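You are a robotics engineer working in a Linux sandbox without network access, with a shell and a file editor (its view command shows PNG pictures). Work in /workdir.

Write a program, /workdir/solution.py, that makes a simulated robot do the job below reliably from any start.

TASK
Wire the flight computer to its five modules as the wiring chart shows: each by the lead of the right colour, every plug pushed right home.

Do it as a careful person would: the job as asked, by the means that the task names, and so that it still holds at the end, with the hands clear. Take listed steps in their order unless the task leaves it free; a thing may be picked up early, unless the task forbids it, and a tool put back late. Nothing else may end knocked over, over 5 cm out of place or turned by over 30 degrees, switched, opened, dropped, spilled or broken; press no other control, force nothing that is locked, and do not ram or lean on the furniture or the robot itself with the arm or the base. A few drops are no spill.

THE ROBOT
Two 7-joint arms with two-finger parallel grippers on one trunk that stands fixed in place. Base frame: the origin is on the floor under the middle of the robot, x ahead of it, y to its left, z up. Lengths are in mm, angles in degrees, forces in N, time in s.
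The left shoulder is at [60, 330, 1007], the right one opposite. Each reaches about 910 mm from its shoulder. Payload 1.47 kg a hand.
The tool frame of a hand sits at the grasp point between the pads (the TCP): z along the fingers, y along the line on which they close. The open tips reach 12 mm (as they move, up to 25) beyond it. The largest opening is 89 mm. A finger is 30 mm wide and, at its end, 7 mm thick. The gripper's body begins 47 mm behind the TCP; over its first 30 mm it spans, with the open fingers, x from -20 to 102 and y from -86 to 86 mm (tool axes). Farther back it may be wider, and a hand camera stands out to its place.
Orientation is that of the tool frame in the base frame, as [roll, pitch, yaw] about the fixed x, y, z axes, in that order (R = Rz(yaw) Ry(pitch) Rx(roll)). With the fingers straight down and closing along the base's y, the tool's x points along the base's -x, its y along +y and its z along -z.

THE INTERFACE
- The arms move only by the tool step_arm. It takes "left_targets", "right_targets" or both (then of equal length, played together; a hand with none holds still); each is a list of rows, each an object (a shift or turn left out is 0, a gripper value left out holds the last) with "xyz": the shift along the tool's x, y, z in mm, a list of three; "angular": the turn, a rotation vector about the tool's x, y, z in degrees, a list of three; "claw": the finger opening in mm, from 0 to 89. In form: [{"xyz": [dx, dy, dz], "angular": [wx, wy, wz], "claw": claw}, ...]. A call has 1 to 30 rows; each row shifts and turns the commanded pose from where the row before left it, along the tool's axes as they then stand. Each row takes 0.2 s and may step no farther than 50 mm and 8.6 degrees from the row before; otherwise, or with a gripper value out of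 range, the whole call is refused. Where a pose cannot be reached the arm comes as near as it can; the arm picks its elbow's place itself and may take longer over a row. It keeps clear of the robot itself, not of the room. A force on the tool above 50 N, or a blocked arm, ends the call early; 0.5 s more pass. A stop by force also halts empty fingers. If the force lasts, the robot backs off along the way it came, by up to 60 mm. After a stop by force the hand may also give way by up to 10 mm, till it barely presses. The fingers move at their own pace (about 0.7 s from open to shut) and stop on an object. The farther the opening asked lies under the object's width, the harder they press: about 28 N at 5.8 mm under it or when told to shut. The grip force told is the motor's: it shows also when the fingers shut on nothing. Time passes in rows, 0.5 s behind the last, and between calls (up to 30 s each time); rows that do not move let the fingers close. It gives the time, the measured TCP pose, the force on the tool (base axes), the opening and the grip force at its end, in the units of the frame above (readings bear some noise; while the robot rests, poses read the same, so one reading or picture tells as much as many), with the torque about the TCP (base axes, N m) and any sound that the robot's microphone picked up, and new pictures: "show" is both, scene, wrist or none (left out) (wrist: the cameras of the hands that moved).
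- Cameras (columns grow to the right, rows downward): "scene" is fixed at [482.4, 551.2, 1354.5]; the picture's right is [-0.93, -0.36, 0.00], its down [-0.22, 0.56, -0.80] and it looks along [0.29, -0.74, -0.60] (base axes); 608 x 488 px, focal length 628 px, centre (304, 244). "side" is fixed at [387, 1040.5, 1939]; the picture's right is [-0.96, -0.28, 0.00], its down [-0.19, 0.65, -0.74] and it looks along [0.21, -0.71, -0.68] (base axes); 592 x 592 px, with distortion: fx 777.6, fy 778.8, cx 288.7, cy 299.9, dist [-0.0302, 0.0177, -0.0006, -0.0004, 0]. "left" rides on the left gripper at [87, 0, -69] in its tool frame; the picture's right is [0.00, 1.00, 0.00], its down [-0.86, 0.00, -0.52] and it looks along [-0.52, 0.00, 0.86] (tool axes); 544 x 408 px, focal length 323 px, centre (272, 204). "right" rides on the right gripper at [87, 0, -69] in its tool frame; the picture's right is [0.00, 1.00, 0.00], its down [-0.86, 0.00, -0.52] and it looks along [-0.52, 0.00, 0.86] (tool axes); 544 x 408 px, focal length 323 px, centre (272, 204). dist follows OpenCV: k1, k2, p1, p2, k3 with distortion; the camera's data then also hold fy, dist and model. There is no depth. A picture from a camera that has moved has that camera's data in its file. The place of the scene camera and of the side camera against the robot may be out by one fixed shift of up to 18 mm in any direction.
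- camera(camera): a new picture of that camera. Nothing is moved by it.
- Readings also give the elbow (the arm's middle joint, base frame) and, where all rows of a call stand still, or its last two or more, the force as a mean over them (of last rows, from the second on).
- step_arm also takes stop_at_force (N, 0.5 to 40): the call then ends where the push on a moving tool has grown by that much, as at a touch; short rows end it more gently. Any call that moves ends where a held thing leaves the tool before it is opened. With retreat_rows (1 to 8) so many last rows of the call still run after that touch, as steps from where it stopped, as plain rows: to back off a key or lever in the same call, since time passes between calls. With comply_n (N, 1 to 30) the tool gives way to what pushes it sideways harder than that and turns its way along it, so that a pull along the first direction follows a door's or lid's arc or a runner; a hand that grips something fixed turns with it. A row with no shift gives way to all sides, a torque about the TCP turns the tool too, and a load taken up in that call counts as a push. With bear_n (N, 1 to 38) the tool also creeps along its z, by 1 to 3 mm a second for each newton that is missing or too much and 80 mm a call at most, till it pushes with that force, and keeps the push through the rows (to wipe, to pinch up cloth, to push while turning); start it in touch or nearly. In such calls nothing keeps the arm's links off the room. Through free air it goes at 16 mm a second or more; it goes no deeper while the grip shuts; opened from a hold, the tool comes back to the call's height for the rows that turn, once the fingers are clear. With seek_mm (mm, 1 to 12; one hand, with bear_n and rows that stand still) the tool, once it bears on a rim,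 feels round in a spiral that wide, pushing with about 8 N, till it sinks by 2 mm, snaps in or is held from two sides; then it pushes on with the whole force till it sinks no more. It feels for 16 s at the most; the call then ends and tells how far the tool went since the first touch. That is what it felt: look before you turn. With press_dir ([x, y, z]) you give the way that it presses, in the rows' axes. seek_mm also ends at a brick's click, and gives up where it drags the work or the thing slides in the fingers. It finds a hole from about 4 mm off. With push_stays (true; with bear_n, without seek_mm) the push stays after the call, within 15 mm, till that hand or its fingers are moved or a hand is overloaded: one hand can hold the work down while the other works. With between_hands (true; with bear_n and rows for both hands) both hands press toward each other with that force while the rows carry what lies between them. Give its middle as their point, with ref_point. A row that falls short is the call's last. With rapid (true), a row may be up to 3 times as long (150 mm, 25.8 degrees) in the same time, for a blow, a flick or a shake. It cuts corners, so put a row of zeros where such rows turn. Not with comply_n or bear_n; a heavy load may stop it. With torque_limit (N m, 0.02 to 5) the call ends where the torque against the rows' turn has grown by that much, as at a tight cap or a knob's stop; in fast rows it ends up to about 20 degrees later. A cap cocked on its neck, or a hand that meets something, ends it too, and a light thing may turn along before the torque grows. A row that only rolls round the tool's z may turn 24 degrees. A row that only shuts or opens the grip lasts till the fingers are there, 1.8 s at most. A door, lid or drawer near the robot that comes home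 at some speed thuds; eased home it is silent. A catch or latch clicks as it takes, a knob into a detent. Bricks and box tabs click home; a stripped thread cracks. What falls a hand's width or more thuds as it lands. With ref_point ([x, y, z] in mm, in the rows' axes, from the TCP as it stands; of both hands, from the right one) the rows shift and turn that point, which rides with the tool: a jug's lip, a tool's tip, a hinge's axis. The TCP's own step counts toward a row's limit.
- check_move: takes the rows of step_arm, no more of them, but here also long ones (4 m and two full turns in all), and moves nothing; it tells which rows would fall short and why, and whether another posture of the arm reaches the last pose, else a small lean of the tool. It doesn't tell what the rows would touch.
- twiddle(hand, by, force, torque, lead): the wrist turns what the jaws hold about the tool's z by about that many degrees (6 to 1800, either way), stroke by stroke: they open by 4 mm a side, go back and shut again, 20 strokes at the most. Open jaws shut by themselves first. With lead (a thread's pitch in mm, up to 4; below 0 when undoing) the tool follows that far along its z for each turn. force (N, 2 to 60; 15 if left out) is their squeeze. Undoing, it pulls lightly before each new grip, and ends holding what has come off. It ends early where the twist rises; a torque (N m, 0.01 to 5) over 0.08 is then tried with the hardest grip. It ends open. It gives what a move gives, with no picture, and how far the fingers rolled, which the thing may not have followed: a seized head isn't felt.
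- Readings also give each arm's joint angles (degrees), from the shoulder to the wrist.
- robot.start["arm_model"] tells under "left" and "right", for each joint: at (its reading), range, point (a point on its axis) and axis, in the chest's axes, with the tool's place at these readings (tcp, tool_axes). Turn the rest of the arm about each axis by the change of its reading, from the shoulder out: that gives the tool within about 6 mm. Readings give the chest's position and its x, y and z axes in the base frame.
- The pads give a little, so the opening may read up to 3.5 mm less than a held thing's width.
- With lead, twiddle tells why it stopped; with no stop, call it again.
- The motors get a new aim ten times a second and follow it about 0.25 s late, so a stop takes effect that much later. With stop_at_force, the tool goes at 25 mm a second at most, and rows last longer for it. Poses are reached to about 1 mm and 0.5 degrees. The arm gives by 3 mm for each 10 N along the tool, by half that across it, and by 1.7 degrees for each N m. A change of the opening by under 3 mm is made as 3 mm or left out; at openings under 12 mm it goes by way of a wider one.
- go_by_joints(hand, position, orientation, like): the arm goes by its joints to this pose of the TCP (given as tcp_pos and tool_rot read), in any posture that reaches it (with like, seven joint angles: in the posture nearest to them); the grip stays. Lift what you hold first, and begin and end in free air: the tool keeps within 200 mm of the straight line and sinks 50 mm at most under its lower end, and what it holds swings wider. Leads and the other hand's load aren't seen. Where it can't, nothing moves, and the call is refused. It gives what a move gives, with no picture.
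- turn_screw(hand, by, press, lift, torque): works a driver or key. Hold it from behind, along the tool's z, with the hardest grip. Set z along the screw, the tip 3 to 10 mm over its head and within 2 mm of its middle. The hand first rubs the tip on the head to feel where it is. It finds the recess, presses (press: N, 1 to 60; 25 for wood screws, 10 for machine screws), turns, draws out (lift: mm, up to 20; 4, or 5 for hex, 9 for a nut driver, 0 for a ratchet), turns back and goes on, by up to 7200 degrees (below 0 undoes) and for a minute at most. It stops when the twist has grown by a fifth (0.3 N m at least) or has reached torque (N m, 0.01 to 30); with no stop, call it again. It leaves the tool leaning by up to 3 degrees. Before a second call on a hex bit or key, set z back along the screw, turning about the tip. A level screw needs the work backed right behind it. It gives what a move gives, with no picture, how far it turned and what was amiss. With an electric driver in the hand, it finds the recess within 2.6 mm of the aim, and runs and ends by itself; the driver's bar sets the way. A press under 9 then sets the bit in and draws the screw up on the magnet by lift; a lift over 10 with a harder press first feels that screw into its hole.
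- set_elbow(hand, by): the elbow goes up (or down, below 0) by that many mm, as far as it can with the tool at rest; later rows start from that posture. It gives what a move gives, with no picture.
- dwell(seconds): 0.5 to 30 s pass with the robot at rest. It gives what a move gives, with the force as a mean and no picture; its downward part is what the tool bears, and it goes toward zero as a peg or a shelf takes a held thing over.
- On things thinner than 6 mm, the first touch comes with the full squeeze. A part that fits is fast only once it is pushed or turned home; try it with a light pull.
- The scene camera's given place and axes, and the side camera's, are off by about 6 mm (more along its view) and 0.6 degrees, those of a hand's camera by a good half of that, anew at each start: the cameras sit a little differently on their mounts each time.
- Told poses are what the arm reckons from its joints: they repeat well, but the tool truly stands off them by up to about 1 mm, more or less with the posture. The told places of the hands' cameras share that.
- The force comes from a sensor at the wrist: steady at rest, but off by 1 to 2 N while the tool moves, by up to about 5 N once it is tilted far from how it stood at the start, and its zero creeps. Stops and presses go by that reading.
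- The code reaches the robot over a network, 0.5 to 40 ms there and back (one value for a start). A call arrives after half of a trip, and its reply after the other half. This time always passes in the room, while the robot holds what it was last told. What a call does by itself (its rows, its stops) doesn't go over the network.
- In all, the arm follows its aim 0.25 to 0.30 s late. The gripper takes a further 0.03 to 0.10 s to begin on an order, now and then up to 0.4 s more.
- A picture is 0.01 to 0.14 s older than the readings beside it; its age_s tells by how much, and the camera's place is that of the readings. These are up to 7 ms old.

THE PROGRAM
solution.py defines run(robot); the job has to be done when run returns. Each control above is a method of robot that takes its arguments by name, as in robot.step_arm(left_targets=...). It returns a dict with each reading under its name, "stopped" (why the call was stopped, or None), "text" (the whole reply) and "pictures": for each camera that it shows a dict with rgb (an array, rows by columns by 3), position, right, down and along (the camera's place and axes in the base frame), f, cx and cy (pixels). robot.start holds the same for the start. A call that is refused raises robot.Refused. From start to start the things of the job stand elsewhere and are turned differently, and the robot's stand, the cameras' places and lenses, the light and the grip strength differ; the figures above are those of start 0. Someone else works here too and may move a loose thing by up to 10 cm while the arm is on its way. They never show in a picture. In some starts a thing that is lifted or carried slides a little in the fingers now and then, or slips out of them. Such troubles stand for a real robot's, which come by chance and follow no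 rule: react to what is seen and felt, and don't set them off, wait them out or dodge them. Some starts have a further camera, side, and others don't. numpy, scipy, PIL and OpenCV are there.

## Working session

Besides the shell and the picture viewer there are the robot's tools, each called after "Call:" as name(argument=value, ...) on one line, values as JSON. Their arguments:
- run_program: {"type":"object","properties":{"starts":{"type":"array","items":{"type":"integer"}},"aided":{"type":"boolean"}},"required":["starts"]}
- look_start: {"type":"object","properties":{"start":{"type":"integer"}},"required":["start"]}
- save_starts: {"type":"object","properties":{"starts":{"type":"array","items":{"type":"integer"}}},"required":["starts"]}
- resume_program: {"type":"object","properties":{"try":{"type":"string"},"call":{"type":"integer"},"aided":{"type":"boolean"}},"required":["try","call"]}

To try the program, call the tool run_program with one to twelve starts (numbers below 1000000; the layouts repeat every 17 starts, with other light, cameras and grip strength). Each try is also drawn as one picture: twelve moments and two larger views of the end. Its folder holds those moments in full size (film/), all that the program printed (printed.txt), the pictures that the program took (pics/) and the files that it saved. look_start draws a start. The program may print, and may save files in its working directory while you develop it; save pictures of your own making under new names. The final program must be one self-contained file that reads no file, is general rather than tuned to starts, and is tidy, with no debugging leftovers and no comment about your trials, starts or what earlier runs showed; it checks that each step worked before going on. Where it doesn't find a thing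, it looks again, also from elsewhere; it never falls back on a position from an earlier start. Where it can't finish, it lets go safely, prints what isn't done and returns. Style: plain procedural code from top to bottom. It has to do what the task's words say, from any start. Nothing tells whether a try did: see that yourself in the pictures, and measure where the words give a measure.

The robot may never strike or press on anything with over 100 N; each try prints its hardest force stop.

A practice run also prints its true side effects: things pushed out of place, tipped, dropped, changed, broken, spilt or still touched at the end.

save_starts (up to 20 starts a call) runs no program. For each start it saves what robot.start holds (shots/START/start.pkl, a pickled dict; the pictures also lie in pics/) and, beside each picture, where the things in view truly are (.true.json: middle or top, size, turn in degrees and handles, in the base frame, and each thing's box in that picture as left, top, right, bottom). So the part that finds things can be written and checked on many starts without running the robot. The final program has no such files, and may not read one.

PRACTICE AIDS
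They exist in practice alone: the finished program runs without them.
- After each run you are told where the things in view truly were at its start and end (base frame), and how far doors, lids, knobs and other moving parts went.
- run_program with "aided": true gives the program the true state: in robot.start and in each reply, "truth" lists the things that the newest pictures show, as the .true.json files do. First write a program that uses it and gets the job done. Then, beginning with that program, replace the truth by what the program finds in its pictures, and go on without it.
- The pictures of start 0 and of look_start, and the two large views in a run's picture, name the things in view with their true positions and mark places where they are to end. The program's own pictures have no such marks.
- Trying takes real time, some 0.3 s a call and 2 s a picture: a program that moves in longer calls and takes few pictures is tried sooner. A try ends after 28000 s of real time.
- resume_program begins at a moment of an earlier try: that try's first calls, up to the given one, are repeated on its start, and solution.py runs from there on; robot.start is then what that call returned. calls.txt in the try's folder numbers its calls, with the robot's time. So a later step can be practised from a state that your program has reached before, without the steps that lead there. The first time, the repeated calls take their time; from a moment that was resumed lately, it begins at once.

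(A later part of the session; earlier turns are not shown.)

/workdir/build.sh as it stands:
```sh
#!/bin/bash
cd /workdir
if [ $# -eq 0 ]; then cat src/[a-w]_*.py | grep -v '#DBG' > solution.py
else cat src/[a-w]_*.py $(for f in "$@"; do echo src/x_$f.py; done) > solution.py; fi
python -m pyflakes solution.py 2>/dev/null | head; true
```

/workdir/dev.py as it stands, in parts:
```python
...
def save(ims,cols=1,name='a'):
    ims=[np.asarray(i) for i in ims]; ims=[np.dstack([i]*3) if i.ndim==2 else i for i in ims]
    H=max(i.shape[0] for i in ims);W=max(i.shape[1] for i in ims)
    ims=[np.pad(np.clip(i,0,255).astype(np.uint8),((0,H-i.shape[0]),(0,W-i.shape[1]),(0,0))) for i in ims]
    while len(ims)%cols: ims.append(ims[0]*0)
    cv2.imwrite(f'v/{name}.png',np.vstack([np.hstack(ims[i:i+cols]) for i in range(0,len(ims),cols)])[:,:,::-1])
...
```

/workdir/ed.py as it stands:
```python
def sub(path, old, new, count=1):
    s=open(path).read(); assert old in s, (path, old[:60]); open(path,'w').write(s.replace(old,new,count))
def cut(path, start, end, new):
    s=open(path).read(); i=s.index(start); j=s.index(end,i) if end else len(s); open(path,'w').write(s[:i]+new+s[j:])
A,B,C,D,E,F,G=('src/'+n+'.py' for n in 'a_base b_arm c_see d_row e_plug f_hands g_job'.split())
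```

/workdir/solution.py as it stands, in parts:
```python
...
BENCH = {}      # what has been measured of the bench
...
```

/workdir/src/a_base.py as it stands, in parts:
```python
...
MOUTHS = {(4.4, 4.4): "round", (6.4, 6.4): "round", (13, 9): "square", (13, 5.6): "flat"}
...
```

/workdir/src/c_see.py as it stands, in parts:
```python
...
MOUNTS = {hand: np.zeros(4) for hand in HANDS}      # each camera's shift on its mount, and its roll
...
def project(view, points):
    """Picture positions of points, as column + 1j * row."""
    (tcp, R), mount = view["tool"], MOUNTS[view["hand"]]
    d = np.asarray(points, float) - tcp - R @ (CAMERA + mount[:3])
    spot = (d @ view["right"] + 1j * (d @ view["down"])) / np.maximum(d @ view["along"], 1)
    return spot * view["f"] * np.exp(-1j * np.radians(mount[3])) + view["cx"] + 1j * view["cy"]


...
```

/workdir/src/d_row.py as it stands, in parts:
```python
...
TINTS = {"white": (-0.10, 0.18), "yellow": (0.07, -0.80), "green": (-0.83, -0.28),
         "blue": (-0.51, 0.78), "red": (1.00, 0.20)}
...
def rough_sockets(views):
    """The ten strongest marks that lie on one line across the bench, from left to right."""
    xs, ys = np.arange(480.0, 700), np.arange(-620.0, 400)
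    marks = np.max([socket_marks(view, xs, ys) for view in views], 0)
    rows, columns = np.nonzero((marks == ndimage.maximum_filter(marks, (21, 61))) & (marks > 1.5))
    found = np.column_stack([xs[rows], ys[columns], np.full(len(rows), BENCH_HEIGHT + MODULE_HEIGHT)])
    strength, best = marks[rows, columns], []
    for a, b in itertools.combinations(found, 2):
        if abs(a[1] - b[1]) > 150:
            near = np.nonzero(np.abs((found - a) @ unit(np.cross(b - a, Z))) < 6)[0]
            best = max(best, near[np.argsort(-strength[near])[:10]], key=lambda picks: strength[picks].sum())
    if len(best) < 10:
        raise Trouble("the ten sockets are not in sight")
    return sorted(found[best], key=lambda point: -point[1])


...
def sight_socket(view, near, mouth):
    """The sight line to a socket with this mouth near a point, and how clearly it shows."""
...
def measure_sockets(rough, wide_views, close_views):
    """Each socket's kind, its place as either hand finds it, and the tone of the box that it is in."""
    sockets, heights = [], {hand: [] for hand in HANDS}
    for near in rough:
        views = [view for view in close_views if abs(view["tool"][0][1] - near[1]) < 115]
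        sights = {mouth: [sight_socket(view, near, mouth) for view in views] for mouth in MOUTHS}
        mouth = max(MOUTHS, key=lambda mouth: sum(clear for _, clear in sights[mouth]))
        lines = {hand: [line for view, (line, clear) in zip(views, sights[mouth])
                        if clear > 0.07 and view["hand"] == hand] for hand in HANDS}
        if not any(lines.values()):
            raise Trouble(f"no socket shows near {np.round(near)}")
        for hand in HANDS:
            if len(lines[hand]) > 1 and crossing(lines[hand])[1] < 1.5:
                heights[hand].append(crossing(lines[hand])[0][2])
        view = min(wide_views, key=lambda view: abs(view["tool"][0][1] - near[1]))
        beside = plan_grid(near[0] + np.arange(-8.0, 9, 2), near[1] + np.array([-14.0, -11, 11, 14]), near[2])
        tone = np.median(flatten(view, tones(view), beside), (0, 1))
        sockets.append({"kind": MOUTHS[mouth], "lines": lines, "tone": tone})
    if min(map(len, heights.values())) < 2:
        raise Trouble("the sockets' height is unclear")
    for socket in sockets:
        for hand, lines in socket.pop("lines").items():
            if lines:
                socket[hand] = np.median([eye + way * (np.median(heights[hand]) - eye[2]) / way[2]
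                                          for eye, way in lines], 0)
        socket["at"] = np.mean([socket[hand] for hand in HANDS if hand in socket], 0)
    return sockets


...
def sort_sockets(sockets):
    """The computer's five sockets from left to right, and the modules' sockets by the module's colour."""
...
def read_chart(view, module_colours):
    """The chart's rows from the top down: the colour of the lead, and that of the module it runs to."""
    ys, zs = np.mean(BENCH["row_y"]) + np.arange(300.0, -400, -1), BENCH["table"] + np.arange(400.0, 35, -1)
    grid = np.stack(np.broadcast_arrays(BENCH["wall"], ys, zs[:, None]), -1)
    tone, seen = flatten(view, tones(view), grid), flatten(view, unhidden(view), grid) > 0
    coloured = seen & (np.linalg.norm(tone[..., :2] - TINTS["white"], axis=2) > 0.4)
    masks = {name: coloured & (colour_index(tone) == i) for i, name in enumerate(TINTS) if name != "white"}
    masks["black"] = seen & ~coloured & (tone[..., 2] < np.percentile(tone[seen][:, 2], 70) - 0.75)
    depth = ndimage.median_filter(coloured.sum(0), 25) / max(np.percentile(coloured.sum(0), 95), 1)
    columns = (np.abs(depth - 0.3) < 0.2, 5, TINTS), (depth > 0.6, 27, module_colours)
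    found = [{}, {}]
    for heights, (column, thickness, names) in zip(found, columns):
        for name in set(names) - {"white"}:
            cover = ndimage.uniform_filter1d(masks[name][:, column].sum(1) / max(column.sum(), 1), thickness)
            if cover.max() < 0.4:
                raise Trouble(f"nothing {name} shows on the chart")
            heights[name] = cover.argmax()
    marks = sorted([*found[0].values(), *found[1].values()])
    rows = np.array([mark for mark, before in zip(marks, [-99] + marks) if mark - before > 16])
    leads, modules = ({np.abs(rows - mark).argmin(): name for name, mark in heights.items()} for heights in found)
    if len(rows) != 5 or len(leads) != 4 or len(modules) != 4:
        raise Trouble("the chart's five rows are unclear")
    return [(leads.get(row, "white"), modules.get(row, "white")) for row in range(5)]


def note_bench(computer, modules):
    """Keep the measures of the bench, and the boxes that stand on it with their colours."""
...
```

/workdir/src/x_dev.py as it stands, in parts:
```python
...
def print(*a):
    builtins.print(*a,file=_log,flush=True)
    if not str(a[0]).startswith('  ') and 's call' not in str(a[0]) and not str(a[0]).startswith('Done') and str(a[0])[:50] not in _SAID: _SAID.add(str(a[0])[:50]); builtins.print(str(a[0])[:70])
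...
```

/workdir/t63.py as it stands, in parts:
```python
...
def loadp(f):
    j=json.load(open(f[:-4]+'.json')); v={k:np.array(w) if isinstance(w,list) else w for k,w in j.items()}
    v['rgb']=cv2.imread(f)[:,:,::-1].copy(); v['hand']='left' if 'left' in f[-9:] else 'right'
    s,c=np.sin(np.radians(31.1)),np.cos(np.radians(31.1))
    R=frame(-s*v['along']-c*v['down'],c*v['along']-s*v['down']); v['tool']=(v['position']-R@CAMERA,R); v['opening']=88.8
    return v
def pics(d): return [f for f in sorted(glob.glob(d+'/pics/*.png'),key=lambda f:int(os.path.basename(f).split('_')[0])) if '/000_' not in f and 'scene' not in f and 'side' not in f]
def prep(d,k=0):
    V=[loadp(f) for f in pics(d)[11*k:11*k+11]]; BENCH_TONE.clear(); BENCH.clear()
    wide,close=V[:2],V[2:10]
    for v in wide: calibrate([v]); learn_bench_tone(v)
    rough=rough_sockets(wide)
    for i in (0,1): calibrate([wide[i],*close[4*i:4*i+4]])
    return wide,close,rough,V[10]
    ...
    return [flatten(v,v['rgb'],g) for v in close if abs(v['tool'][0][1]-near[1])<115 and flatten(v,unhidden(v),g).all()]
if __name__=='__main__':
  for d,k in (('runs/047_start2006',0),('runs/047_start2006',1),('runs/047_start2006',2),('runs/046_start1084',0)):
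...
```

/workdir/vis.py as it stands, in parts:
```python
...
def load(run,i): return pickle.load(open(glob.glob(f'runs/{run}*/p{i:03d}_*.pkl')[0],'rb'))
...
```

View /workdir/v/a.png

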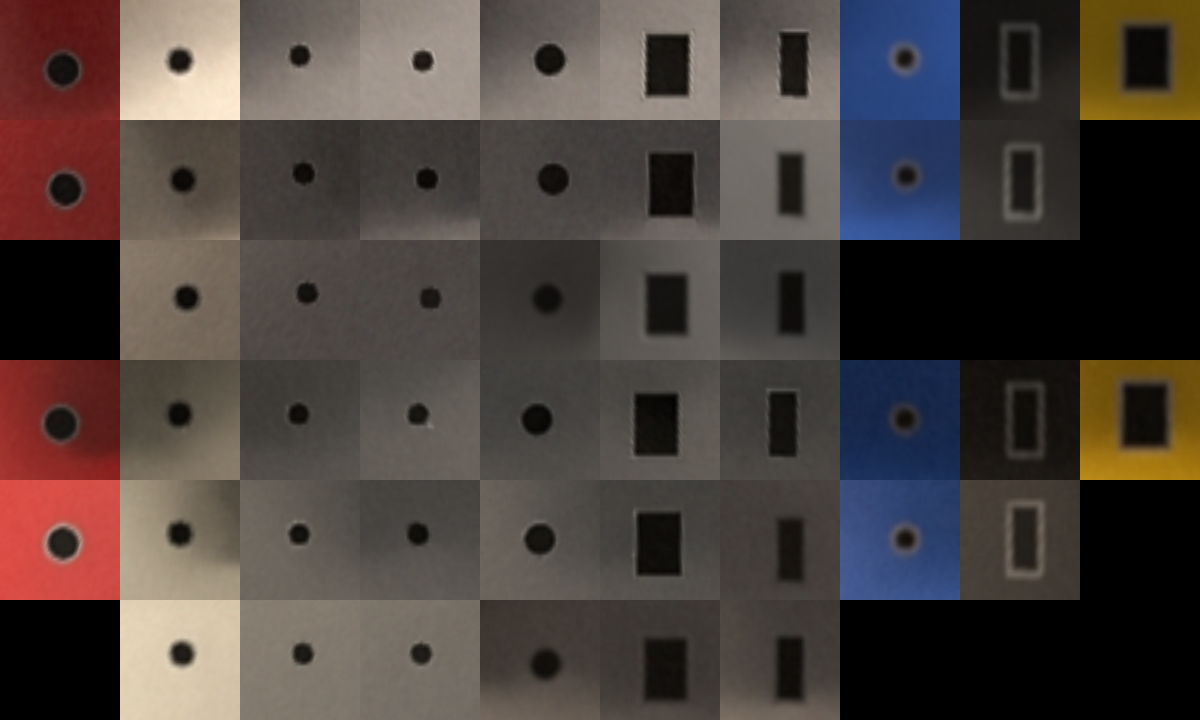

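```bash
cd /workdir; nproc; cat > t64.py <<'E'
__name__='x'
exec(open('/workdir/t63.py').read())
import multiprocessing as mp
TRUE=[1,0,0,0,1,2,3,0,3,2]
def one(d):
    try:
        wide,close,rough,ch=prep(d)
        S=np.array([[np.mean([c for c in (sight_socket(v,near,m)[1] for v in close if abs(v['tool'][0][1]-near[1])<115) if c]) for m in MOUTHS] for near in rough])
        K=measure_sockets(rough,wide,close); comp,mods=sort_sockets(K); note_bench(comp,mods)
        return d,S,read_chart(ch,mods),np.array([s['at'] for s in K])
    except Exception as e: return d,None,repr(e),None
import sys; sys.modules['__main__'].one=one; one.__module__='__main__'
D=[d for d in sorted(glob.glob('runs/0[2-4]*_start*')) if int(d[5:8])>=25 and len(pics(d))>=11]
cv2.setNumThreads(1)
with mp.Pool(4) as p: R=p.map(one,D)
pickle.dump(R,open('v/surveys.pkl','wb'))
E
OMP_NUM_THREADS=1 timeout 560 python t64.py; cat > t65.py <<'E'
import pickle,numpy as np,collections
np.set_printoptions(precision=2,suppress=True,linewidth=200)
R=pickle.load(open('v/surveys.pkl','rb')); TRUE=[1,0,0,0,1,2,3,0,3,2]; kind=np.array([0,0,1,2])
print(len(R),[(d,c) for d,S,c,_ in R if S is None]); R=[r for r in R if r[1] is not None]
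print(collections.Counter(str(r[2]) for r in R))
S=np.array([r[1] for r in R])
for e in (0,.3,.4,.5):
    W=S*np.array([4.4,6.4,13,13])**e
    print(e,np.array([(W[:,i,t]/np.delete(W[:,i],t,1).max(1)).min() for i,t in enumerate(TRUE)]),np.array([(W[:,i,kind==kind[t]].max(1)/W[:,i,kind!=kind[t]].max(1)).min() for i,t in enumerate(TRUE)]))
P=np.array([r[3] for r in R]); dy=P[:,:,1]-np.array([145,70,-3,-44,-85,-126,-167,-240,-315,-390]); dy-=50*np.round(dy/50)
for n,E in (('x',P[:,:,0]-583.3),('y',dy)): print(n,np.median(E,0),np.abs(E-np.median(E,0)).max(0))
E
python t65.py
```

```text
2
99 [('runs/028_start116', "IndexError('index -1 is out of bounds for axis 0 with size 0')")]
Counter({"[('blue', 'white'), ('yellow', 'blue'), ('red', 'red'), ('green', 'yellow'), ('white', 'black')]": 98})
0 [1.34 1.62 2.65 2.61 1.34 1.24 1.37 2.15 0.87 1.33] [2.03 3.02 4.08 4.29 2.25 1.24 1.37 3.83 0.87 1.33]
0.3 [1.5  1.45 2.37 2.33 1.5  1.24 1.65 1.92 1.2  1.33] [1.64 2.19 2.94 3.1  1.82 1.24 1.65 2.77 1.2  1.33]
0.4 [1.53 1.39 2.28 2.25 1.56 1.24 1.65 1.85 1.34 1.33] [1.53 1.96 2.64 2.78 1.7  1.24 1.65 2.48 1.34 1.33]
0.5 [1.43 1.34 2.2  2.17 1.58 1.24 1.65 1.78 1.39 1.33] [1.43 1.76 2.37 2.5  1.58 1.24 1.65 2.23 1.39 1.33]
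x [ 0.48  0.56  0.14  0.14  0.12  0.14  0.17 -0.07  0.01 -0.06] [2.31 2.49 1.73 1.55 1.61 1.76 1.89 1.32 5.18 1.63]
y [0.5  0.52 0.3  0.36 0.38 0.39 0.33 0.26 0.29 0.24] [2.68 2.76 1.43 1.52 1.6  1.53 1.72 1.51 1.43 1.67]
```

```bash
cd /workdir; python - <<'E'
from ed import *
sub(D,'''        mouth = max(MOUTHS, key=lambda mouth: sum(clear for _, clear in sights[mouth]))
''','''        # A small outline also fits part of a large one, so the longer counts for more.
        mouth = max(MOUTHS, key=lambda mouth: np.sqrt(mouth[0]) * sum(clear for _, clear in sights[mouth]))
''')
E
(OMP_NUM_THREADS=1 timeout 560 python t64.py; python t65.py | tail -2); ls runs/047_start2007/film; python - <<'E'
__name__='x'
exec(open('/workdir/t63.py').read())
F=pics('runs/047_start2007'); print(len(F))
ims=[]
for f in F[20:]:
    v=loadp(f); MOUNTS[v['hand']]=np.zeros(4); c=np.array([583,-215,783.]); w=project(v,c)
    d=(c-v['position'])@v['along']
    if d>50 and 20<w.real<524 and 20<w.imag<388:
        s=d/323*2.2; M=np.array([[s,0,90-s*w.real],[0,s,90-s*w.imag]]); im=cv2.warpAffine(v['rgb'],M,(180,180),flags=cv2.INTER_CUBIC)
        cv2.putText(im,os.path.basename(f)[:5],(3,14),0,.5,(255,255,0),1,cv2.LINE_AA); ims.append(im)
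save(ims,9)
E
```

```text
x [ 0.48  0.56  0.14  0.14  0.12  0.14  0.17 -0.07  0.01 -0.06] [2.31 2.49 1.73 1.55 1.61 1.76 1.89 1.32 1.5  1.63]
y [0.5  0.52 0.3  0.36 0.38 0.39 0.33 0.26 0.29 0.24] [2.68 2.76 1.43 1.52 1.6  1.53 1.72 1.51 1.43 1.67]
00_0s.png
01_33s.png
02_57s.png
03_94s.png
04_117s.png
05_172s.png
06_214s.png
07_299s.png
08_368s.png
09_511s.png
10_597s.png
11_669s.png
63
```

View /workdir/v/a.png

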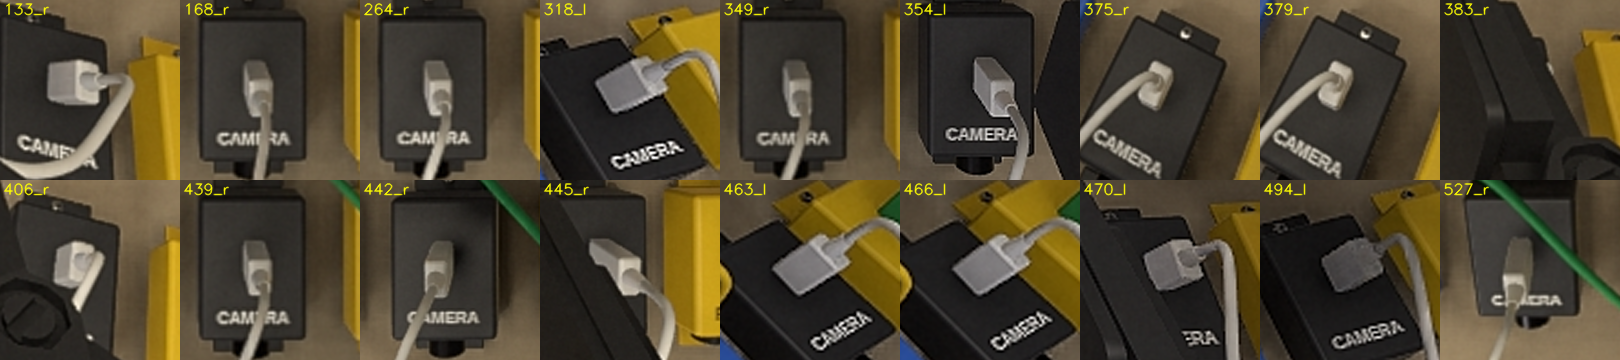

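```bash
cd /workdir; ./build.sh; cp solution.py old/final_048.py; cat > t66.py <<'E'
__name__='x'
exec(open('/workdir/t63.py').read())
import multiprocessing as mp, inspect, sys
src=open('src/d_row.py').read()
src=src.replace('    if len(best) < 10:','    M["weak"]=strength[best].min(); M["other"]=max([s for i,s in enumerate(strength) if i not in best and abs(found[i][0]-583)<9] or [0])\n    if len(best) < 10:')
src=src.replace('            if cover.max() < 0.4:','            M[name+str(thickness)]=cover.max(); c2=cover.copy(); c2[max(cover.argmax()-30,0):cover.argmax()+30]=0; M[name+str(thickness)+"_2nd"]=c2.max()/cover.max()\n            if cover.max() < 0.4:')
src=src.replace('    if min(map(len, heights.values())) < 2:','    M["nh"]=min(map(len, heights.values()))\n    if min(map(len, heights.values())) < 2:')
src=src.replace('    if len(rows) != 5 or','    g=np.diff(marks); M["same"]=g[g<=16].max(); M["next"]=g[g>16].min()\n    if len(rows) != 5 or')
exec(src); M={}
def one(d):
    M.clear()
    try:
        wide,close,rough,ch=prep(d); K=measure_sockets(rough,wide,close); comp,mods=sort_sockets(K); note_bench(comp,mods); read_chart(ch,mods)
        grey=np.median([s['tone'][2] for s in comp]); M['white']=mods['white']['tone'][2]-grey; M['black']=mods['black']['tone'][2]-grey
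        for c,s in mods.items():
            dd=np.sort(np.linalg.norm(s['tone'][:2]-np.array(list(TINTS.values())),axis=1)); M['tint '+c]=dd[0]/dd[1]
        M['top']=BENCH['top']
        return dict(M)
    except Exception as e: return None
sys.modules['__main__'].one=one; one.__module__='__main__'
D=[d for d in sorted(glob.glob('runs/0[2-4]*_start*')) if int(d[5:8])>=25 and len(pics(d))>=11]
cv2.setNumThreads(1)
with mp.Pool(2) as p: R=[r for r in p.map(one,D) if r]
np.set_printoptions(precision=2)
for k in R[0]: v=np.sort([r[k] for r in R]); print(k,v[:3],round(float(np.median(v)),2),v[-3:])
E
OMP_NUM_THREADS=1 timeout 560 python t66.py
```

```text
weak [3.11 3.39 4.28] 7.47 [12.55 12.72 13.23]
other [0. 0. 0.] 0.0 [2.49 2.57 2.6 ]
nh [5 5 5] 5.0 [5 5 5]
yellow5 [0.98 0.98 0.98] 0.99 [1. 1. 1.]
yellow5_2nd [0. 0. 0.] 0.01 [0.01 0.01 0.01]
blue5 [0.98 0.99 0.99] 0.99 [1. 1. 1.]
blue5_2nd [0. 0. 0.] 0.0 [0.   0.01 0.01]
green5 [0.97 0.98 0.98] 0.99 [1. 1. 1.]
green5_2nd [0. 0. 0.] 0.0 [0. 0. 0.]
red5 [0.99 0.99 0.99] 0.99 [1. 1. 1.]
red5_2nd [0. 0. 0.] 0.0 [0. 0. 0.]
yellow27 [0.97 0.98 0.99] 1.0 [1. 1. 1.]
yellow27_2nd [0.04 0.04 0.05] 0.12 [0.17 0.19 0.2 ]
black27 [0.6  0.6  0.61] 0.78 [0.92 0.92 0.93]
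black27_2nd [0.5  0.51 0.51] 0.56 [0.7  0.7  0.73]
blue27 [0.67 0.68 0.69] 0.74 [0.81 0.82 0.82]
blue27_2nd [0.05 0.05 0.05] 0.14 [0.19 0.19 0.19]
red27 [0.66 0.67 0.68] 0.74 [0.81 0.82 0.82]
red27_2nd [0.04 0.04 0.05] 0.13 [0.19 0.2  0.2 ]
same [0 0 0] 2.0 [3 4 4]
next [45 46 46] 47.0 [49 49 49]
white [0.15 0.16 0.17] 0.39 [0.62 0.62 0.64]
black [-1.13 -1.1  -1.09] -0.88 [-0.62 -0.61 -0.59]
tint red [0.02 0.02 0.03] 0.14 [0.31 0.33 0.35]
tint white [0. 0. 0.] 0.02 [0.13 0.19 0.19]
tint blue [0.02 0.02 0.02] 0.06 [0.26 0.3  0.33]
tint black [0.01 0.01 0.01] 0.03 [0.05 0.05 0.06]
tint yellow [0.18 0.21 0.22] 0.37 [0.45 0.48 0.49]
top [767.27 767.28 767.31] 768.61 [769.24 769.43 769.54]
```

Call:
run_program(starts=[2018,2019,2020,2021,2022,2023,2024,2025,2026,2027,2028,2029])

```text
start 2018: the program ran to its end; ended at 795 s after 565 calls; force stops 0; side effects: none; picture: runs/048_start2018/film.png
truly, at the start (base frame, mm): white lead middle [794.0, 103.0, 743.0]; white plug middle [683.0, 110.0, 745.0], turned -79.0 degrees; white plug middle [694.0, 55.0, 745.0], turned -79.0 degrees; yellow lead middle [778.0, -75.0, 743.0]; yellow plug middle [668.0, -46.0, 746.0], turned -91.0 degrees; yellow plug middle [667.0, -102.0, 746.0], turned -91.0 degrees; green lead middle [797.0, -181.0, 743.0]; green plug middle [688.0, -149.0, 746.0], turned -92.0 degrees; green plug middle [686.0, -205.0, 746.0], turned -92.0 degrees; blue lead middle [785.0, -314.0, 743.0]; blue plug middle [694.0, -245.0, 746.0], turned -113.0 degrees; blue plug middle [672.0, -297.0, 746.0], turned -113.0 degrees; red lead middle [827.0, -445.0, 743.0]; red plug middle [737.0, -377.0, 746.0], turned -113.0 degrees; red plug middle [716.0, -429.0, 746.0], turned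 -113.0 degrees; red tape gun middle [464.0, 299.0, 769.0], turned 2.0 degrees
truly, at the end (base frame, mm): white lead middle [525.0, -297.0, 813.0]; white plug middle [583.0, -365.0, 783.0], turned 0.0 degrees; white plug middle [583.0, -217.0, 783.0], turned 179.0 degrees; yellow lead middle [639.0, -197.0, 824.0]; yellow plug middle [583.0, -94.0, 781.0], turned 180.0 degrees; yellow plug middle [583.0, -290.0, 781.0], turned -1.0 degrees; green lead middle [542.0, -311.0, 828.0]; green plug middle [583.0, -440.0, 781.0], turned 0.0 degrees; green plug middle [583.0, -176.0, 782.0], turned 180.0 degrees; blue lead middle [647.0, -1.0, 837.0]; blue plug middle [583.0, 20.0, 781.0], turned 180.0 degrees; blue plug middle [583.0, -53.0, 781.0], turned 0.0 degrees; red lead middle [536.0, -17.0, 812.0]; red plug middle [583.0, -135.0, 783.0], turned 0.0 degrees; red plug middle [583.0, 95.0, 783.0], turned -180.0 degrees; yellow camera box middle [385.0, 415.0, 758.0], turned -88.0 degrees
Done: the white lead, with 2 of its 2 plugs home.
Done: the yellow lead, with 2 of its 2 plugs home.
Done: the red lead, with 2 of its 2 plugs home.
Done: the green lead, with 2 of its 2 plugs home.
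Done: the blue lead, with 2 of its 2 plugs home.

start 2019: the program ran to its end; ended at 807 s after 571 calls; force stops 0; side effects: none; picture: runs/048_start2019/film.png
truly, at the start (base frame, mm): white lead middle [828.0, 138.0, 743.0]; white plug middle [699.0, 141.0, 745.0], turned -81.0 degrees; white plug middle [747.0, 94.0, 746.0], turned -87.0 degrees; yellow lead middle [814.0, 50.0, 744.0]; yellow plug middle [702.0, 42.0, 746.0], turned -73.0 degrees; yellow plug middle [716.0, -9.0, 746.0], turned -69.0 degrees; green lead middle [802.0, -210.0, 743.0]; green plug middle [729.0, -123.0, 746.0], turned -126.0 degrees; green plug middle [696.0, -169.0, 746.0], turned -125.0 degrees; blue lead middle [849.0, -292.0, 748.0]; blue plug middle [785.0, -193.0, 746.0], turned -116.0 degrees; blue plug middle [759.0, -244.0, 746.0], turned -117.0 degrees; red lead middle [781.0, -425.0, 743.0]; red plug middle [679.0, -378.0, 746.0], turned -101.0 degrees; red plug middle [669.0, -433.0, 746.0], turned -101.0 degrees; red tape gun middle [464.0, 349.0, 769.0], turned 2.0 degrees
truly, at the end (base frame, mm): white lead middle [644.0, -247.0, 814.0]; white plug middle [583.0, -167.0, 783.0], turned 180.0 degrees; white plug middle [583.0, -315.0, 783.0], turned 1.0 degrees; yellow lead middle [540.0, -143.0, 796.0]; yellow plug middle [583.0, -44.0, 781.0], turned -2.0 degrees; yellow plug middle [583.0, -240.0, 781.0], turned -180.0 degrees; green lead middle [541.0, -261.0, 826.0]; green plug middle [583.0, -390.0, 781.0], turned 0.0 degrees; green plug middle [583.0, -126.0, 781.0], turned -180.0 degrees; blue lead middle [641.0, 36.0, 801.0]; blue plug middle [583.0, 70.0, 781.0], turned 90.0 degrees; blue plug middle [583.0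, -3.0, 781.0], turned 0.0 degrees; red lead middle [538.0, 33.0, 810.0]; red plug middle [583.0, -85.0, 783.0], turned -1.0 degrees; red plug middle [583.0, 145.0, 783.0], turned -180.0 degrees; red tape gun middle [464.0, 349.0, 769.0], turned 2.0 degrees
Done: the white lead, with 2 of its 2 plugs home.
Done: the yellow lead, with 2 of its 2 plugs home.
Done: the red lead, with 2 of its 2 plugs home.
Done: the green lead, with 2 of its 2 plugs home.
Done: the blue lead, with 2 of its 2 plugs home.

start 2020: the program ran to its end; ended at 746 s after 537 calls; force stops 0; side effects: none; picture: runs/048_start2020/film.png
truly, at the start (base frame, mm): white lead middle [816.0, 117.0, 743.0]; white plug middle [705.0, 104.0, 745.0], turned -69.0 degrees; white plug middle [725.0, 51.0, 745.0], turned -69.0 degrees; yellow lead middle [809.0, -88.0, 743.0]; yellow plug middle [721.0, -16.0, 746.0], turned -115.0 degrees; yellow plug middle [697.0, -66.0, 746.0], turned -115.0 degrees; green lead middle [804.0, -229.0, 744.0]; green plug middle [720.0, -154.0, 746.0], turned -120.0 degrees; green plug middle [692.0, -202.0, 746.0], turned -120.0 degrees; blue lead middle [844.0, -285.0, 743.0]; blue plug middle [776.0, -228.0, 746.0], turned -87.0 degrees; blue plug middle [779.0, -284.0, 746.0], turned -88.0 degrees; red lead middle [805.0, -378.0, 743.0]; red plug middle [693.0, -386.0, 746.0], turned -72.0 degrees; red plug middle [711.0, -439.0, 746.0], turned -72.0 degrees; red tape gun middle [464.0, 299.0, 769.0], turned 2.0 degrees
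truly, at the end (base frame, mm): white lead middle [526.0, -298.0, 811.0]; white plug middle [583.0, -365.0, 783.0], turned 0.0 degrees; white plug middle [583.0, -217.0, 783.0], turned 180.0 degrees; yellow lead middle [551.0, -195.0, 800.0]; yellow plug middle [583.0, -290.0, 781.0], turned 1.0 degrees; yellow plug middle [583.0, -94.0, 781.0], turned 179.0 degrees; green lead middle [625.0, -311.0, 824.0]; green plug middle [583.0, -176.0, 781.0], turned -180.0 degrees; green plug middle [583.0, -440.0, 781.0], turned 0.0 degrees; blue lead middle [606.0, 9.0, 851.0]; blue plug middle [583.0, -53.0, 781.0], turned 1.0 degrees; blue plug middle [583.0, 20.0, 781.0], turned 90.0 degrees; red lead middle [537.0, -17.0, 809.0]; red plug middle [583.0, -135.0, 783.0], turned 0.0 degrees; red plug middle [584.0, 95.0, 783.0], turned 179.0 degrees; yellow camera box middle [385.0, 415.0, 758.0], turned -88.0 degrees
Done: the white lead, with 2 of its 2 plugs home.
Done: the yellow lead, with 2 of its 2 plugs home.
Done: the red lead, with 2 of its 2 plugs home.
Done: the green lead, with 2 of its 2 plugs home.
Done: the blue lead, with 2 of its 2 plugs home.

start 2021: the program ran to its end; ended at 949 s after 638 calls; force stops 0; side effects: none; picture: runs/048_start2021/film.png
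truly, at the start (base frame, mm): white lead middle [774.0, 89.0, 744.0]; white plug middle [690.0, 164.0, 745.0], turned -117.0 degrees; white plug middle [665.0, 114.0, 745.0], turned -116.0 degrees; yellow lead middle [806.0, 33.0, 743.0]; yellow plug middle [694.0, 49.0, 746.0], turned -84.0 degrees; yellow plug middle [698.0, -7.0, 746.0], turned -85.0 degrees; green lead middle [782.0, -140.0, 743.0]; green plug middle [698.0, -61.0, 746.0], turned -119.0 degrees; green plug middle [673.0, -111.0, 746.0], turned -120.0 degrees; blue lead middle [829.0, -220.0, 744.0]; blue plug middle [718.0, -189.0, 746.0], turned -93.0 degrees; blue plug middle [719.0, -243.0, 746.0], turned -92.0 degrees; red lead middle [779.0, -384.0, 743.0]; red plug middle [668.0, -368.0, 746.0], turned -84.0 degrees; red plug middle [674.0, -424.0, 746.0], turned -84.0 degrees; red tape gun middle [464.0, 349.0, 769.0], turned 2.0 degrees
truly, at the end (base frame, mm): white lead middle [524.0, -249.0, 818.0]; white plug middle [583.0, -315.0, 783.0], turned 0.0 degrees; white plug middle [583.0, -167.0, 783.0], turned 179.0 degrees; yellow lead middle [554.0, -145.0, 803.0]; yellow plug middle [583.0, -44.0, 781.0], turned -1.0 degrees; yellow plug middle [583.0, -240.0, 781.0], turned 180.0 degrees; green lead middle [625.0, -261.0, 827.0]; green plug middle [583.0, -126.0, 781.0], turned 179.0 degrees; green plug middle [583.0, -390.0, 781.0], turned 0.0 degrees; blue lead middle [646.0, 49.0, 836.0]; blue plug middle [583.0, 70.0, 781.0], turned -180.0 degrees; blue plug middle [583.0, -3.0, 781.0], turned 0.0 degrees; red lead middle [536.0, 34.0, 812.0]; red plug middle [583.0, -85.0, 783.0], turned 0.0 degrees; red plug middle [583.0, 145.0, 783.0], turned 178.0 degrees; red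 tape gun middle [464.0, 349.0, 769.0], turned 2.0 degrees
Trouble: the plug did not snap in
Done: the white lead, with 2 of its 2 plugs home.
Done: the yellow lead, with 2 of its 2 plugs home.
Done: the red lead, with 2 of its 2 plugs home.
Done: the green lead, with 2 of its 2 plugs home.
Done: the blue lead, with 2 of its 2 plugs home.

start 2022: the program ran to its end; ended at 782 s after 552 calls; force stops 0; side effects: none; picture: runs/048_start2022/film.png
truly, at the start (base frame, mm): white lead middle [790.0, 35.0, 743.0]; white plug middle [681.0, 61.0, 745.0], turned -89.0 degrees; white plug middle [682.0, 5.0, 745.0], turned -89.0 degrees; yellow lead middle [807.0, -58.0, 743.0]; yellow plug middle [694.0, -45.0, 746.0], turned -82.0 degrees; yellow plug middle [701.0, -100.0, 746.0], turned -82.0 degrees; green lead middle [788.0, -221.0, 743.0]; green plug middle [687.0, -169.0, 746.0], turned -103.0 degrees; green plug middle [675.0, -224.0, 746.0], turned -103.0 degrees; blue lead middle [842.0, -263.0, 744.0]; blue plug middle [733.0, -274.0, 746.0], turned -69.0 degrees; blue plug middle [753.0, -327.0, 746.0], turned -69.0 degrees; red lead middle [834.0, -407.0, 743.0]; red plug middle [722.0, -394.0, 746.0], turned -69.0 degrees; red plug middle [742.0, -447.0, 746.0], turned -69.0 degrees; red tape gun middle [464.0, 299.0, 769.0], turned 2.0 degrees
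truly, at the end (base frame, mm): white lead middle [525.0, -297.0, 812.0]; white plug middle [583.0, -365.0, 783.0], turned 0.0 degrees; white plug middle [583.0, -217.0, 783.0], turned 180.0 degrees; yellow lead middle [639.0, -197.0, 821.0]; yellow plug middle [583.0, -94.0, 781.0], turned 180.0 degrees; yellow plug middle [583.0, -290.0, 781.0], turned 0.0 degrees; green lead middle [625.0, -311.0, 834.0]; green plug middle [583.0, -176.0, 781.0], turned 180.0 degrees; green plug middle [583.0, -440.0, 782.0], turned 0.0 degrees; blue lead middle [644.0, 5.0, 843.0]; blue plug middle [583.0, 20.0, 781.0], turned -179.0 degrees; blue plug middle [583.0, -53.0, 781.0], turned 1.0 degrees; red lead middle [531.0, 2.0, 816.0]; red plug middle [582.0, -134.0, 784.0], turned 2.0 degrees; red plug middle [582.0, 95.0, 784.0], turned 92.0 degrees; yellow camera box middle [385.0, 415.0, 758.0], turned -88.0 degrees
Done: the white lead, with 2 of its 2 plugs home.
Done: the yellow lead, with 2 of its 2 plugs home.
Done: the red lead, with 2 of its 2 plugs home.
Done: the green lead, with 2 of its 2 plugs home.
Done: the blue lead, with 2 of its 2 plugs home.

start 2023: the program ran to its end; ended at 921 s after 625 calls; force stops 0; side effects: none; picture: runs/048_start2023/film.png
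truly, at the start (base frame, mm): white lead middle [793.0, 135.0, 744.0]; white plug middle [681.0, 156.0, 745.0], turned -87.0 degrees; white plug middle [690.0, 100.0, 745.0], turned -86.0 degrees; yellow lead middle [818.0, 47.0, 744.0]; yellow plug middle [708.0, 41.0, 746.0], turned -71.0 degrees; yellow plug middle [719.0, -15.0, 746.0], turned -72.0 degrees; green lead middle [805.0, -101.0, 743.0]; green plug middle [695.0, -71.0, 746.0], turned -91.0 degrees; green plug middle [694.0, -127.0, 746.0], turned -91.0 degrees; blue lead middle [845.0, -226.0, 743.0]; blue plug middle [742.0, -180.0, 746.0], turned -87.0 degrees; blue plug middle [745.0, -236.0, 746.0], turned -87.0 degrees; red lead middle [841.0, -380.0, 743.0]; red plug middle [758.0, -355.0, 746.0], turned -117.0 degrees; red plug middle [732.0, -405.0, 746.0], turned -117.0 degrees; yellow camera box middle [385.0, 465.0, 758.0], turned -88.0 degrees
truly, at the end (base frame, mm): white lead middle [621.0, -252.0, 854.0]; white plug middle [583.0, -315.0, 784.0], turned -180.0 degrees; white plug middle [583.0, -167.0, 783.0], turned 179.0 degrees; yellow lead middle [555.0, -150.0, 807.0]; yellow plug middle [583.0, -44.0, 781.0], turned 0.0 degrees; yellow plug middle [583.0, -240.0, 781.0], turned -180.0 degrees; green lead middle [624.0, -261.0, 824.0]; green plug middle [583.0, -126.0, 781.0], turned 180.0 degrees; green plug middle [583.0, -390.0, 782.0], turned 0.0 degrees; blue lead middle [638.0, 31.0, 803.0]; blue plug middle [583.0, 70.0, 784.0], turned 91.0 degrees; blue plug middle [583.0, -3.0, 781.0], turned 0.0 degrees; red lead middle [563.0, 22.0, 793.0]; red plug middle [583.0, -85.0, 783.0], turned 1.0 degrees; red plug middle [582.0, 145.0, 783.0], turned -90.0 degrees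; red tape gun middle [464.0, 349.0, 769.0], turned 2.0 degrees
Trouble: the plug did not snap in
Trouble: the plug did not snap in
Done: the white lead, with 2 of its 2 plugs home.
Done: the yellow lead, with 2 of its 2 plugs home.
Done: the red lead, with 2 of its 2 plugs home.
Done: the green lead, with 2 of its 2 plugs home.
Done: the blue lead, with 2 of its 2 plugs home.

start 2024: the program ran to its end; ended at 745 s after 518 calls; force stops 0; side effects: none; picture: runs/048_start2024/film.png
truly, at the start (base frame, mm): white lead middle [826.0, 221.0, 743.0]; white plug middle [722.0, 262.0, 745.0], turned -97.0 degrees; white plug middle [715.0, 207.0, 745.0], turned -97.0 degrees; yellow lead middle [801.0, 114.0, 743.0]; yellow plug middle [687.0, 126.0, 746.0], turned -82.0 degrees; yellow plug middle [695.0, 70.0, 746.0], turned -82.0 degrees; green lead middle [788.0, 9.0, 743.0]; green plug middle [679.0, -22.0, 746.0], turned -60.0 degrees; green plug middle [707.0, -70.0, 746.0], turned -60.0 degrees; blue lead middle [790.0, -155.0, 743.0]; blue plug middle [689.0, -129.0, 746.0], turned -107.0 degrees; blue plug middle [673.0, -182.0, 746.0], turned -107.0 degrees; red lead middle [842.0, -245.0, 743.0]; red plug middle [740.0, -195.0, 746.0], turned -84.0 degrees; red plug middle [746.0, -250.0, 746.0], turned -85.0 degrees; red tape gun middle [464.0, 449.0, 769.0], turned 2.0 degrees
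truly, at the end (base frame, mm): white lead middle [632.0, -149.0, 810.0]; white plug middle [583.0, -67.0, 783.0], turned 180.0 degrees; white plug middle [583.0, -215.0, 783.0], turned 0.0 degrees; yellow lead middle [551.0, -44.0, 797.0]; yellow plug middle [583.0, -140.0, 781.0], turned 0.0 degrees; yellow plug middle [583.0, 56.0, 781.0], turned 180.0 degrees; green lead middle [625.0, -161.0, 824.0]; green plug middle [583.0, -26.0, 782.0], turned -180.0 degrees; green plug middle [583.0, -290.0, 782.0], turned 0.0 degrees; blue lead middle [533.0, 153.0, 828.0]; blue plug middle [583.0, 97.0, 781.0], turned -1.0 degrees; blue plug middle [583.0, 170.0, 781.0], turned -180.0 degrees; red lead middle [615.0, 124.0, 797.0]; red plug middle [582.0, 245.0, 783.0], turned 90.0 degrees; red plug middle [583.0, 15.0, 783.0], turned 0.0 degrees; red tape gun middle [464.0, 449.0, 769.0], turned 2.0 degrees
Trouble: a move was stopped: stopped in row 5 (left hand): the held thing left the tool; the commanded pose is now the measured one
The white lead has slipped out of the left hand.
Done: the white lead, with 2 of its 2 plugs home.
Done: the yellow lead, with 2 of its 2 plugs home.
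Done: the red lead, with 2 of its 2 plugs home.
Done: the green lead, with 2 of its 2 plugs home.
Done: the blue lead, with 2 of its 2 plugs home.

start 2025: the program ran to its end; ended at 808 s after 570 calls; force stops 0; side effects: none; picture: runs/048_start2025/film.png
truly, at the start (base frame, mm): white lead middle [802.0, 180.0, 744.0]; white plug middle [714.0, 250.0, 745.0], turned -113.0 degrees; white plug middle [692.0, 198.0, 745.0], turned -113.0 degrees; yellow lead middle [808.0, 135.0, 743.0]; yellow plug middle [692.0, 156.0, 746.0], turned -90.0 degrees; yellow plug middle [702.0, 101.0, 746.0], turned -87.0 degrees; green lead middle [794.0, 5.0, 743.0]; green plug middle [680.0, 6.0, 746.0], turned -77.0 degrees; green plug middle [693.0, -48.0, 746.0], turned -77.0 degrees; blue lead middle [834.0, -146.0, 743.0]; blue plug middle [730.0, -119.0, 746.0], turned -99.0 degrees; blue plug middle [722.0, -175.0, 746.0], turned -99.0 degrees; red lead middle [814.0, -329.0, 743.0]; red plug middle [724.0, -263.0, 746.0], turned -111.0 degrees; red plug middle [703.0, -315.0, 746.0], turned -111.0 degrees; brown carton back wall middle [415.0, 735.0, 751.0], turned to 178.0 degrees (shut 90.0, open 0.0)
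truly, at the end (base frame, mm): white lead middle [529.0, -147.0, 822.0]; white plug middle [583.0, -215.0, 783.0], turned 0.0 degrees; white plug middle [583.0, -67.0, 783.0], turned 180.0 degrees; yellow lead middle [618.0, -39.0, 792.0]; yellow plug middle [583.0, -140.0, 781.0], turned -91.0 degrees; yellow plug middle [583.0, 56.0, 781.0], turned 0.0 degrees; green lead middle [625.0, -161.0, 823.0]; green plug middle [583.0, -26.0, 782.0], turned -180.0 degrees; green plug middle [583.0, -290.0, 781.0], turned 0.0 degrees; blue lead middle [638.0, 163.0, 844.0]; blue plug middle [583.0, 170.0, 781.0], turned -180.0 degrees; blue plug middle [583.0, 97.0, 781.0], turned 0.0 degrees; red lead middle [535.0, 133.0, 812.0]; red plug middle [583.0, 15.0, 783.0], turned 0.0 degrees; red plug middle [583.0, 245.0, 783.0], turned -180.0 degrees; red tape gun middle [464.0, 449.0, 769.0], turned 2.0 degrees
truly, parts that move: brown carton back wall turns from 90 (shut) to 0 (open) degrees: 178 at the start, 178 to 178 on the way, 178 at the end
Done: the white lead, with 2 of its 2 plugs home.
Done: the yellow lead, with 2 of its 2 plugs home.
Done: the red lead, with 2 of its 2 plugs home.
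Done: the green lead, with 2 of its 2 plugs home.
Done: the blue lead, with 2 of its 2 plugs home.

start 2026: the program ran to its end; ended at 734 s after 515 calls; force stops 0; side effects: none; picture: runs/048_start2026/film.png
truly, at the start (base frame, mm): white lead middle [771.0, 180.0, 743.0]; white plug middle [660.0, 191.0, 745.0], turned -81.0 degrees; white plug middle [668.0, 136.0, 745.0], turned -81.0 degrees; yellow lead middle [804.0, -28.0, 743.0]; yellow plug middle [706.0, 31.0, 746.0], turned -107.0 degrees; yellow plug middle [690.0, -23.0, 746.0], turned -107.0 degrees; green lead middle [830.0, -140.0, 743.0]; green plug middle [740.0, -70.0, 746.0], turned -112.0 degrees; green plug middle [719.0, -122.0, 746.0], turned -112.0 degrees; blue lead middle [856.0, -216.0, 744.0]; blue plug middle [757.0, -185.0, 746.0], turned -55.0 degrees; blue plug middle [790.0, -231.0, 746.0], turned -55.0 degrees; red lead middle [781.0, -347.0, 743.0]; red plug middle [669.0, -346.0, 746.0], turned -76.0 degrees; red plug middle [683.0, -401.0, 746.0], turned -76.0 degrees; red tape gun middle [464.0, 349.0, 769.0], turned 2.0 degrees
truly, at the end (base frame, mm): white lead middle [526.0, -247.0, 812.0]; white plug middle [583.0, -315.0, 783.0], turned -1.0 degrees; white plug middle [583.0, -167.0, 783.0], turned 179.0 degrees; yellow lead middle [639.0, -147.0, 816.0]; yellow plug middle [583.0, -44.0, 781.0], turned 180.0 degrees; yellow plug middle [583.0, -240.0, 781.0], turned -1.0 degrees; green lead middle [626.0, -262.0, 830.0]; green plug middle [583.0, -126.0, 781.0], turned 180.0 degrees; green plug middle [583.0, -390.0, 781.0], turned 0.0 degrees; blue lead middle [642.0, 15.0, 819.0]; blue plug middle [583.0, 70.0, 781.0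], turned 90.0 degrees; blue plug middle [583.0, -3.0, 781.0], turned 1.0 degrees; red lead middle [631.0, 33.0, 818.0]; red plug middle [584.0, 145.0, 783.0], turned 179.0 degrees; red plug middle [583.0, -85.0, 783.0], turned 0.0 degrees; red tape gun middle [464.0, 349.0, 769.0], turned 2.0 degrees
Done: the white lead, with 2 of its 2 plugs home.
Done: the yellow lead, with 2 of its 2 plugs home.
Done: the red lead, with 2 of its 2 plugs home.
Done: the green lead, with 2 of its 2 plugs home.
Done: the blue lead, with 2 of its 2 plugs home.

start 2027: the program ran to its end; ended at 729 s after 516 calls; force stops 0; side effects: none; picture: runs/048_start2027/film.png
truly, at the start (base frame, mm): white lead middle [804.0, 143.0, 743.0]; white plug middle [693.0, 134.0, 745.0], turned -71.0 degrees; white plug middle [711.0, 81.0, 745.0], turned -71.0 degrees; yellow lead middle [790.0, -44.0, 743.0]; yellow plug middle [685.0, -2.0, 746.0], turned -98.0 degrees; yellow plug middle [677.0, -58.0, 746.0], turned -97.0 degrees; green lead middle [821.0, -136.0, 743.0]; green plug middle [714.0, -96.0, 746.0], turned -96.0 degrees; green plug middle [708.0, -151.0, 746.0], turned -96.0 degrees; blue lead middle [781.0, -228.0, 743.0]; blue plug middle [670.0, -201.0, 746.0], turned -89.0 degrees; blue plug middle [670.0, -257.0, 746.0], turned -89.0 degrees; red lead middle [820.0, -396.0, 743.0]; red plug middle [742.0, -316.0, 746.0], turned -121.0 degrees; red plug middle [713.0, -364.0, 746.0], turned -121.0 degrees; red tape gun middle [464.0, 349.0, 769.0], turned 2.0 degrees
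truly, at the end (base frame, mm): white lead middle [632.0, -250.0, 816.0]; white plug middle [583.0, -167.0, 783.0], turned -180.0 degrees; white plug middle [583.0, -315.0, 784.0], turned 0.0 degrees; yellow lead middle [638.0, -147.0, 814.0]; yellow plug middle [583.0, -44.0, 781.0], turned 180.0 degrees; yellow plug middle [583.0, -240.0, 781.0], turned -1.0 degrees; green lead middle [626.0, -261.0, 827.0]; green plug middle [583.0, -126.0, 782.0], turned 180.0 degrees; green plug middle [583.0, -390.0, 781.0], turned 0.0 degrees; blue lead middle [645.0, 49.0, 839.0]; blue plug middle [583.0, 70.0, 781.0], turned -180.0 degrees; blue plug middle [583.0, -3.0, 781.0], turned 0.0 degrees; red lead middle [536.0, 33.0, 812.0]; red plug middle [583.0, -85.0, 783.0], turned 1.0 degrees; red plug middle [583.0, 145.0, 783.0], turned -180.0 degrees; red tape gun middle [464.0, 349.0, 769.0], turned 2.0 degrees
Done: the white lead, with 2 of its 2 plugs home.
Done: the yellow lead, with 2 of its 2 plugs home.
Done: the red lead, with 2 of its 2 plugs home.
Done: the green lead, with 2 of its 2 plugs home.
Done: the blue lead, with 2 of its 2 plugs home.

start 2028: the program ran to its end; ended at 759 s after 519 calls; force stops 0; side effects: none; picture: runs/048_start2028/film.png
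truly, at the start (base frame, mm): white lead middle [813.0, 65.0, 743.0]; white plug middle [715.0, 120.0, 745.0], turned -104.0 degrees; white plug middle [702.0, 66.0, 746.0], turned -106.0 degrees; yellow lead middle [809.0, 18.0, 744.0]; yellow plug middle [695.0, 24.0, 746.0], turned -81.0 degrees; yellow plug middle [706.0, -31.0, 746.0], turned -79.0 degrees; green lead middle [801.0, -134.0, 744.0]; green plug middle [702.0, -79.0, 746.0], turned -106.0 degrees; green plug middle [688.0, -133.0, 746.0], turned -103.0 degrees; blue lead middle [820.0, -208.0, 744.0]; blue plug middle [709.0, -233.0, 746.0], turned -65.0 degrees; blue plug middle [733.0, -280.0, 746.0], turned -64.0 degrees; red lead middle [799.0, -446.0, 743.0]; red plug middle [718.0, -369.0, 746.0], turned -119.0 degrees; red plug middle [691.0, -418.0, 746.0], turned -119.0 degrees; red tape gun middle [464.0, 349.0, 769.0], turned 2.0 degrees
truly, at the end (base frame, mm): white lead middle [525.0, -247.0, 814.0]; white plug middle [583.0, -315.0, 784.0], turned 1.0 degrees; white plug middle [583.0, -167.0, 783.0], turned -179.0 degrees; yellow lead middle [636.0, -154.0, 850.0]; yellow plug middle [583.0, -44.0, 781.0], turned -90.0 degrees; yellow plug middle [583.0, -240.0, 781.0], turned -90.0 degrees; green lead middle [621.0, -262.0, 847.0]; green plug middle [583.0, -126.0, 781.0], turned 180.0 degrees; green plug middle [583.0, -390.0, 782.0], turned 0.0 degrees; blue lead middle [621.0, 52.0, 858.0]; blue plug middle [583.0, -3.0, 781.0], turned 0.0 degrees; blue plug middle [583.0, 70.0, 781.0], turned -180.0 degrees; red lead middle [537.0, 33.0, 811.0]; red plug middle [583.0, -85.0, 783.0], turned 0.0 degrees; red plug middle [583.0, 145.0, 783.0], turned 179.0 degrees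; red tape gun middle [464.0, 349.0, 769.0], turned 2.0 degrees
Done: the white lead, with 2 of its 2 plugs home.
Done: the yellow lead, with 2 of its 2 plugs home.
Done: the red lead, with 2 of its 2 plugs home.
Done: the green lead, with 2 of its 2 plugs home.
Done: the blue lead, with 2 of its 2 plugs home.

start 2029: the program ran to its end; ended at 746 s after 534 calls; force stops 0; side effects: none; picture: runs/048_start2029/film.png
truly, at the start (base frame, mm): white lead middle [825.0, 104.0, 744.0]; white plug middle [723.0, 154.0, 745.0], turned -103.0 degrees; white plug middle [714.0, 97.0, 745.0], turned -102.0 degrees; yellow lead middle [779.0, 64.0, 743.0]; yellow plug middle [674.0, 21.0, 746.0], turned -55.0 degrees; yellow plug middle [708.0, -24.0, 746.0], turned -55.0 degrees; green lead middle [832.0, -110.0, 743.0]; green plug middle [722.0, -72.0, 746.0], turned -84.0 degrees; green plug middle [728.0, -128.0, 746.0], turned -84.0 degrees; blue lead middle [853.0, -233.0, 742.0]; blue plug middle [751.0, -203.0, 746.0], turned -81.0 degrees; blue plug middle [760.0, -259.0, 746.0], turned -81.0 degrees; red lead middle [822.0, -359.0, 743.0]; red plug middle [728.0, -297.0, 746.0], turned -109.0 degrees; red plug middle [710.0, -350.0, 746.0], turned -109.0 degrees; red tape gun middle [464.0, 349.0, 769.0], turned 2.0 degrees
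truly, at the end (base frame, mm): white lead middle [645.0, -247.0, 825.0]; white plug middle [583.0, -167.0, 783.0], turned 180.0 degrees; white plug middle [583.0, -315.0, 784.0], turned 0.0 degrees; yellow lead middle [639.0, -147.0, 820.0]; yellow plug middle [583.0, -44.0, 781.0], turned 180.0 degrees; yellow plug middle [583.0, -240.0, 781.0], turned -1.0 degrees; green lead middle [624.0, -265.0, 833.0]; green plug middle [583.0, -126.0, 781.0], turned 180.0 degrees; green plug middle [583.0, -390.0, 781.0], turned 0.0 degrees; blue lead middle [565.0, 82.0, 855.0]; blue plug middle [583.0, -3.0, 781.0], turned 0.0 degrees; blue plug middle [583.0, 70.0, 781.0], turned 90.0 degrees; red lead middle [633.0, 34.0, 831.0]; red plug middle [583.0, 145.0, 783.0], turned -180.0 degrees; red plug middle [583.0, -85.0, 783.0], turned 0.0 degrees; red tape gun middle [464.0, 349.0, 769.0], turned 2.0 degrees
Trouble: a move was stopped: stopped in row 6 (left hand): the held thing left the tool; the commanded pose is now the measured one
The white lead has slipped out of the left hand.
Done: the white lead, with 2 of its 2 plugs home.
Done: the yellow lead, with 2 of its 2 plugs home.
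Done: the red lead, with 2 of its 2 plugs home.
Done: the green lead, with 2 of its 2 plugs home.
Done: the blue lead, with 2 of its 2 plugs home.
```

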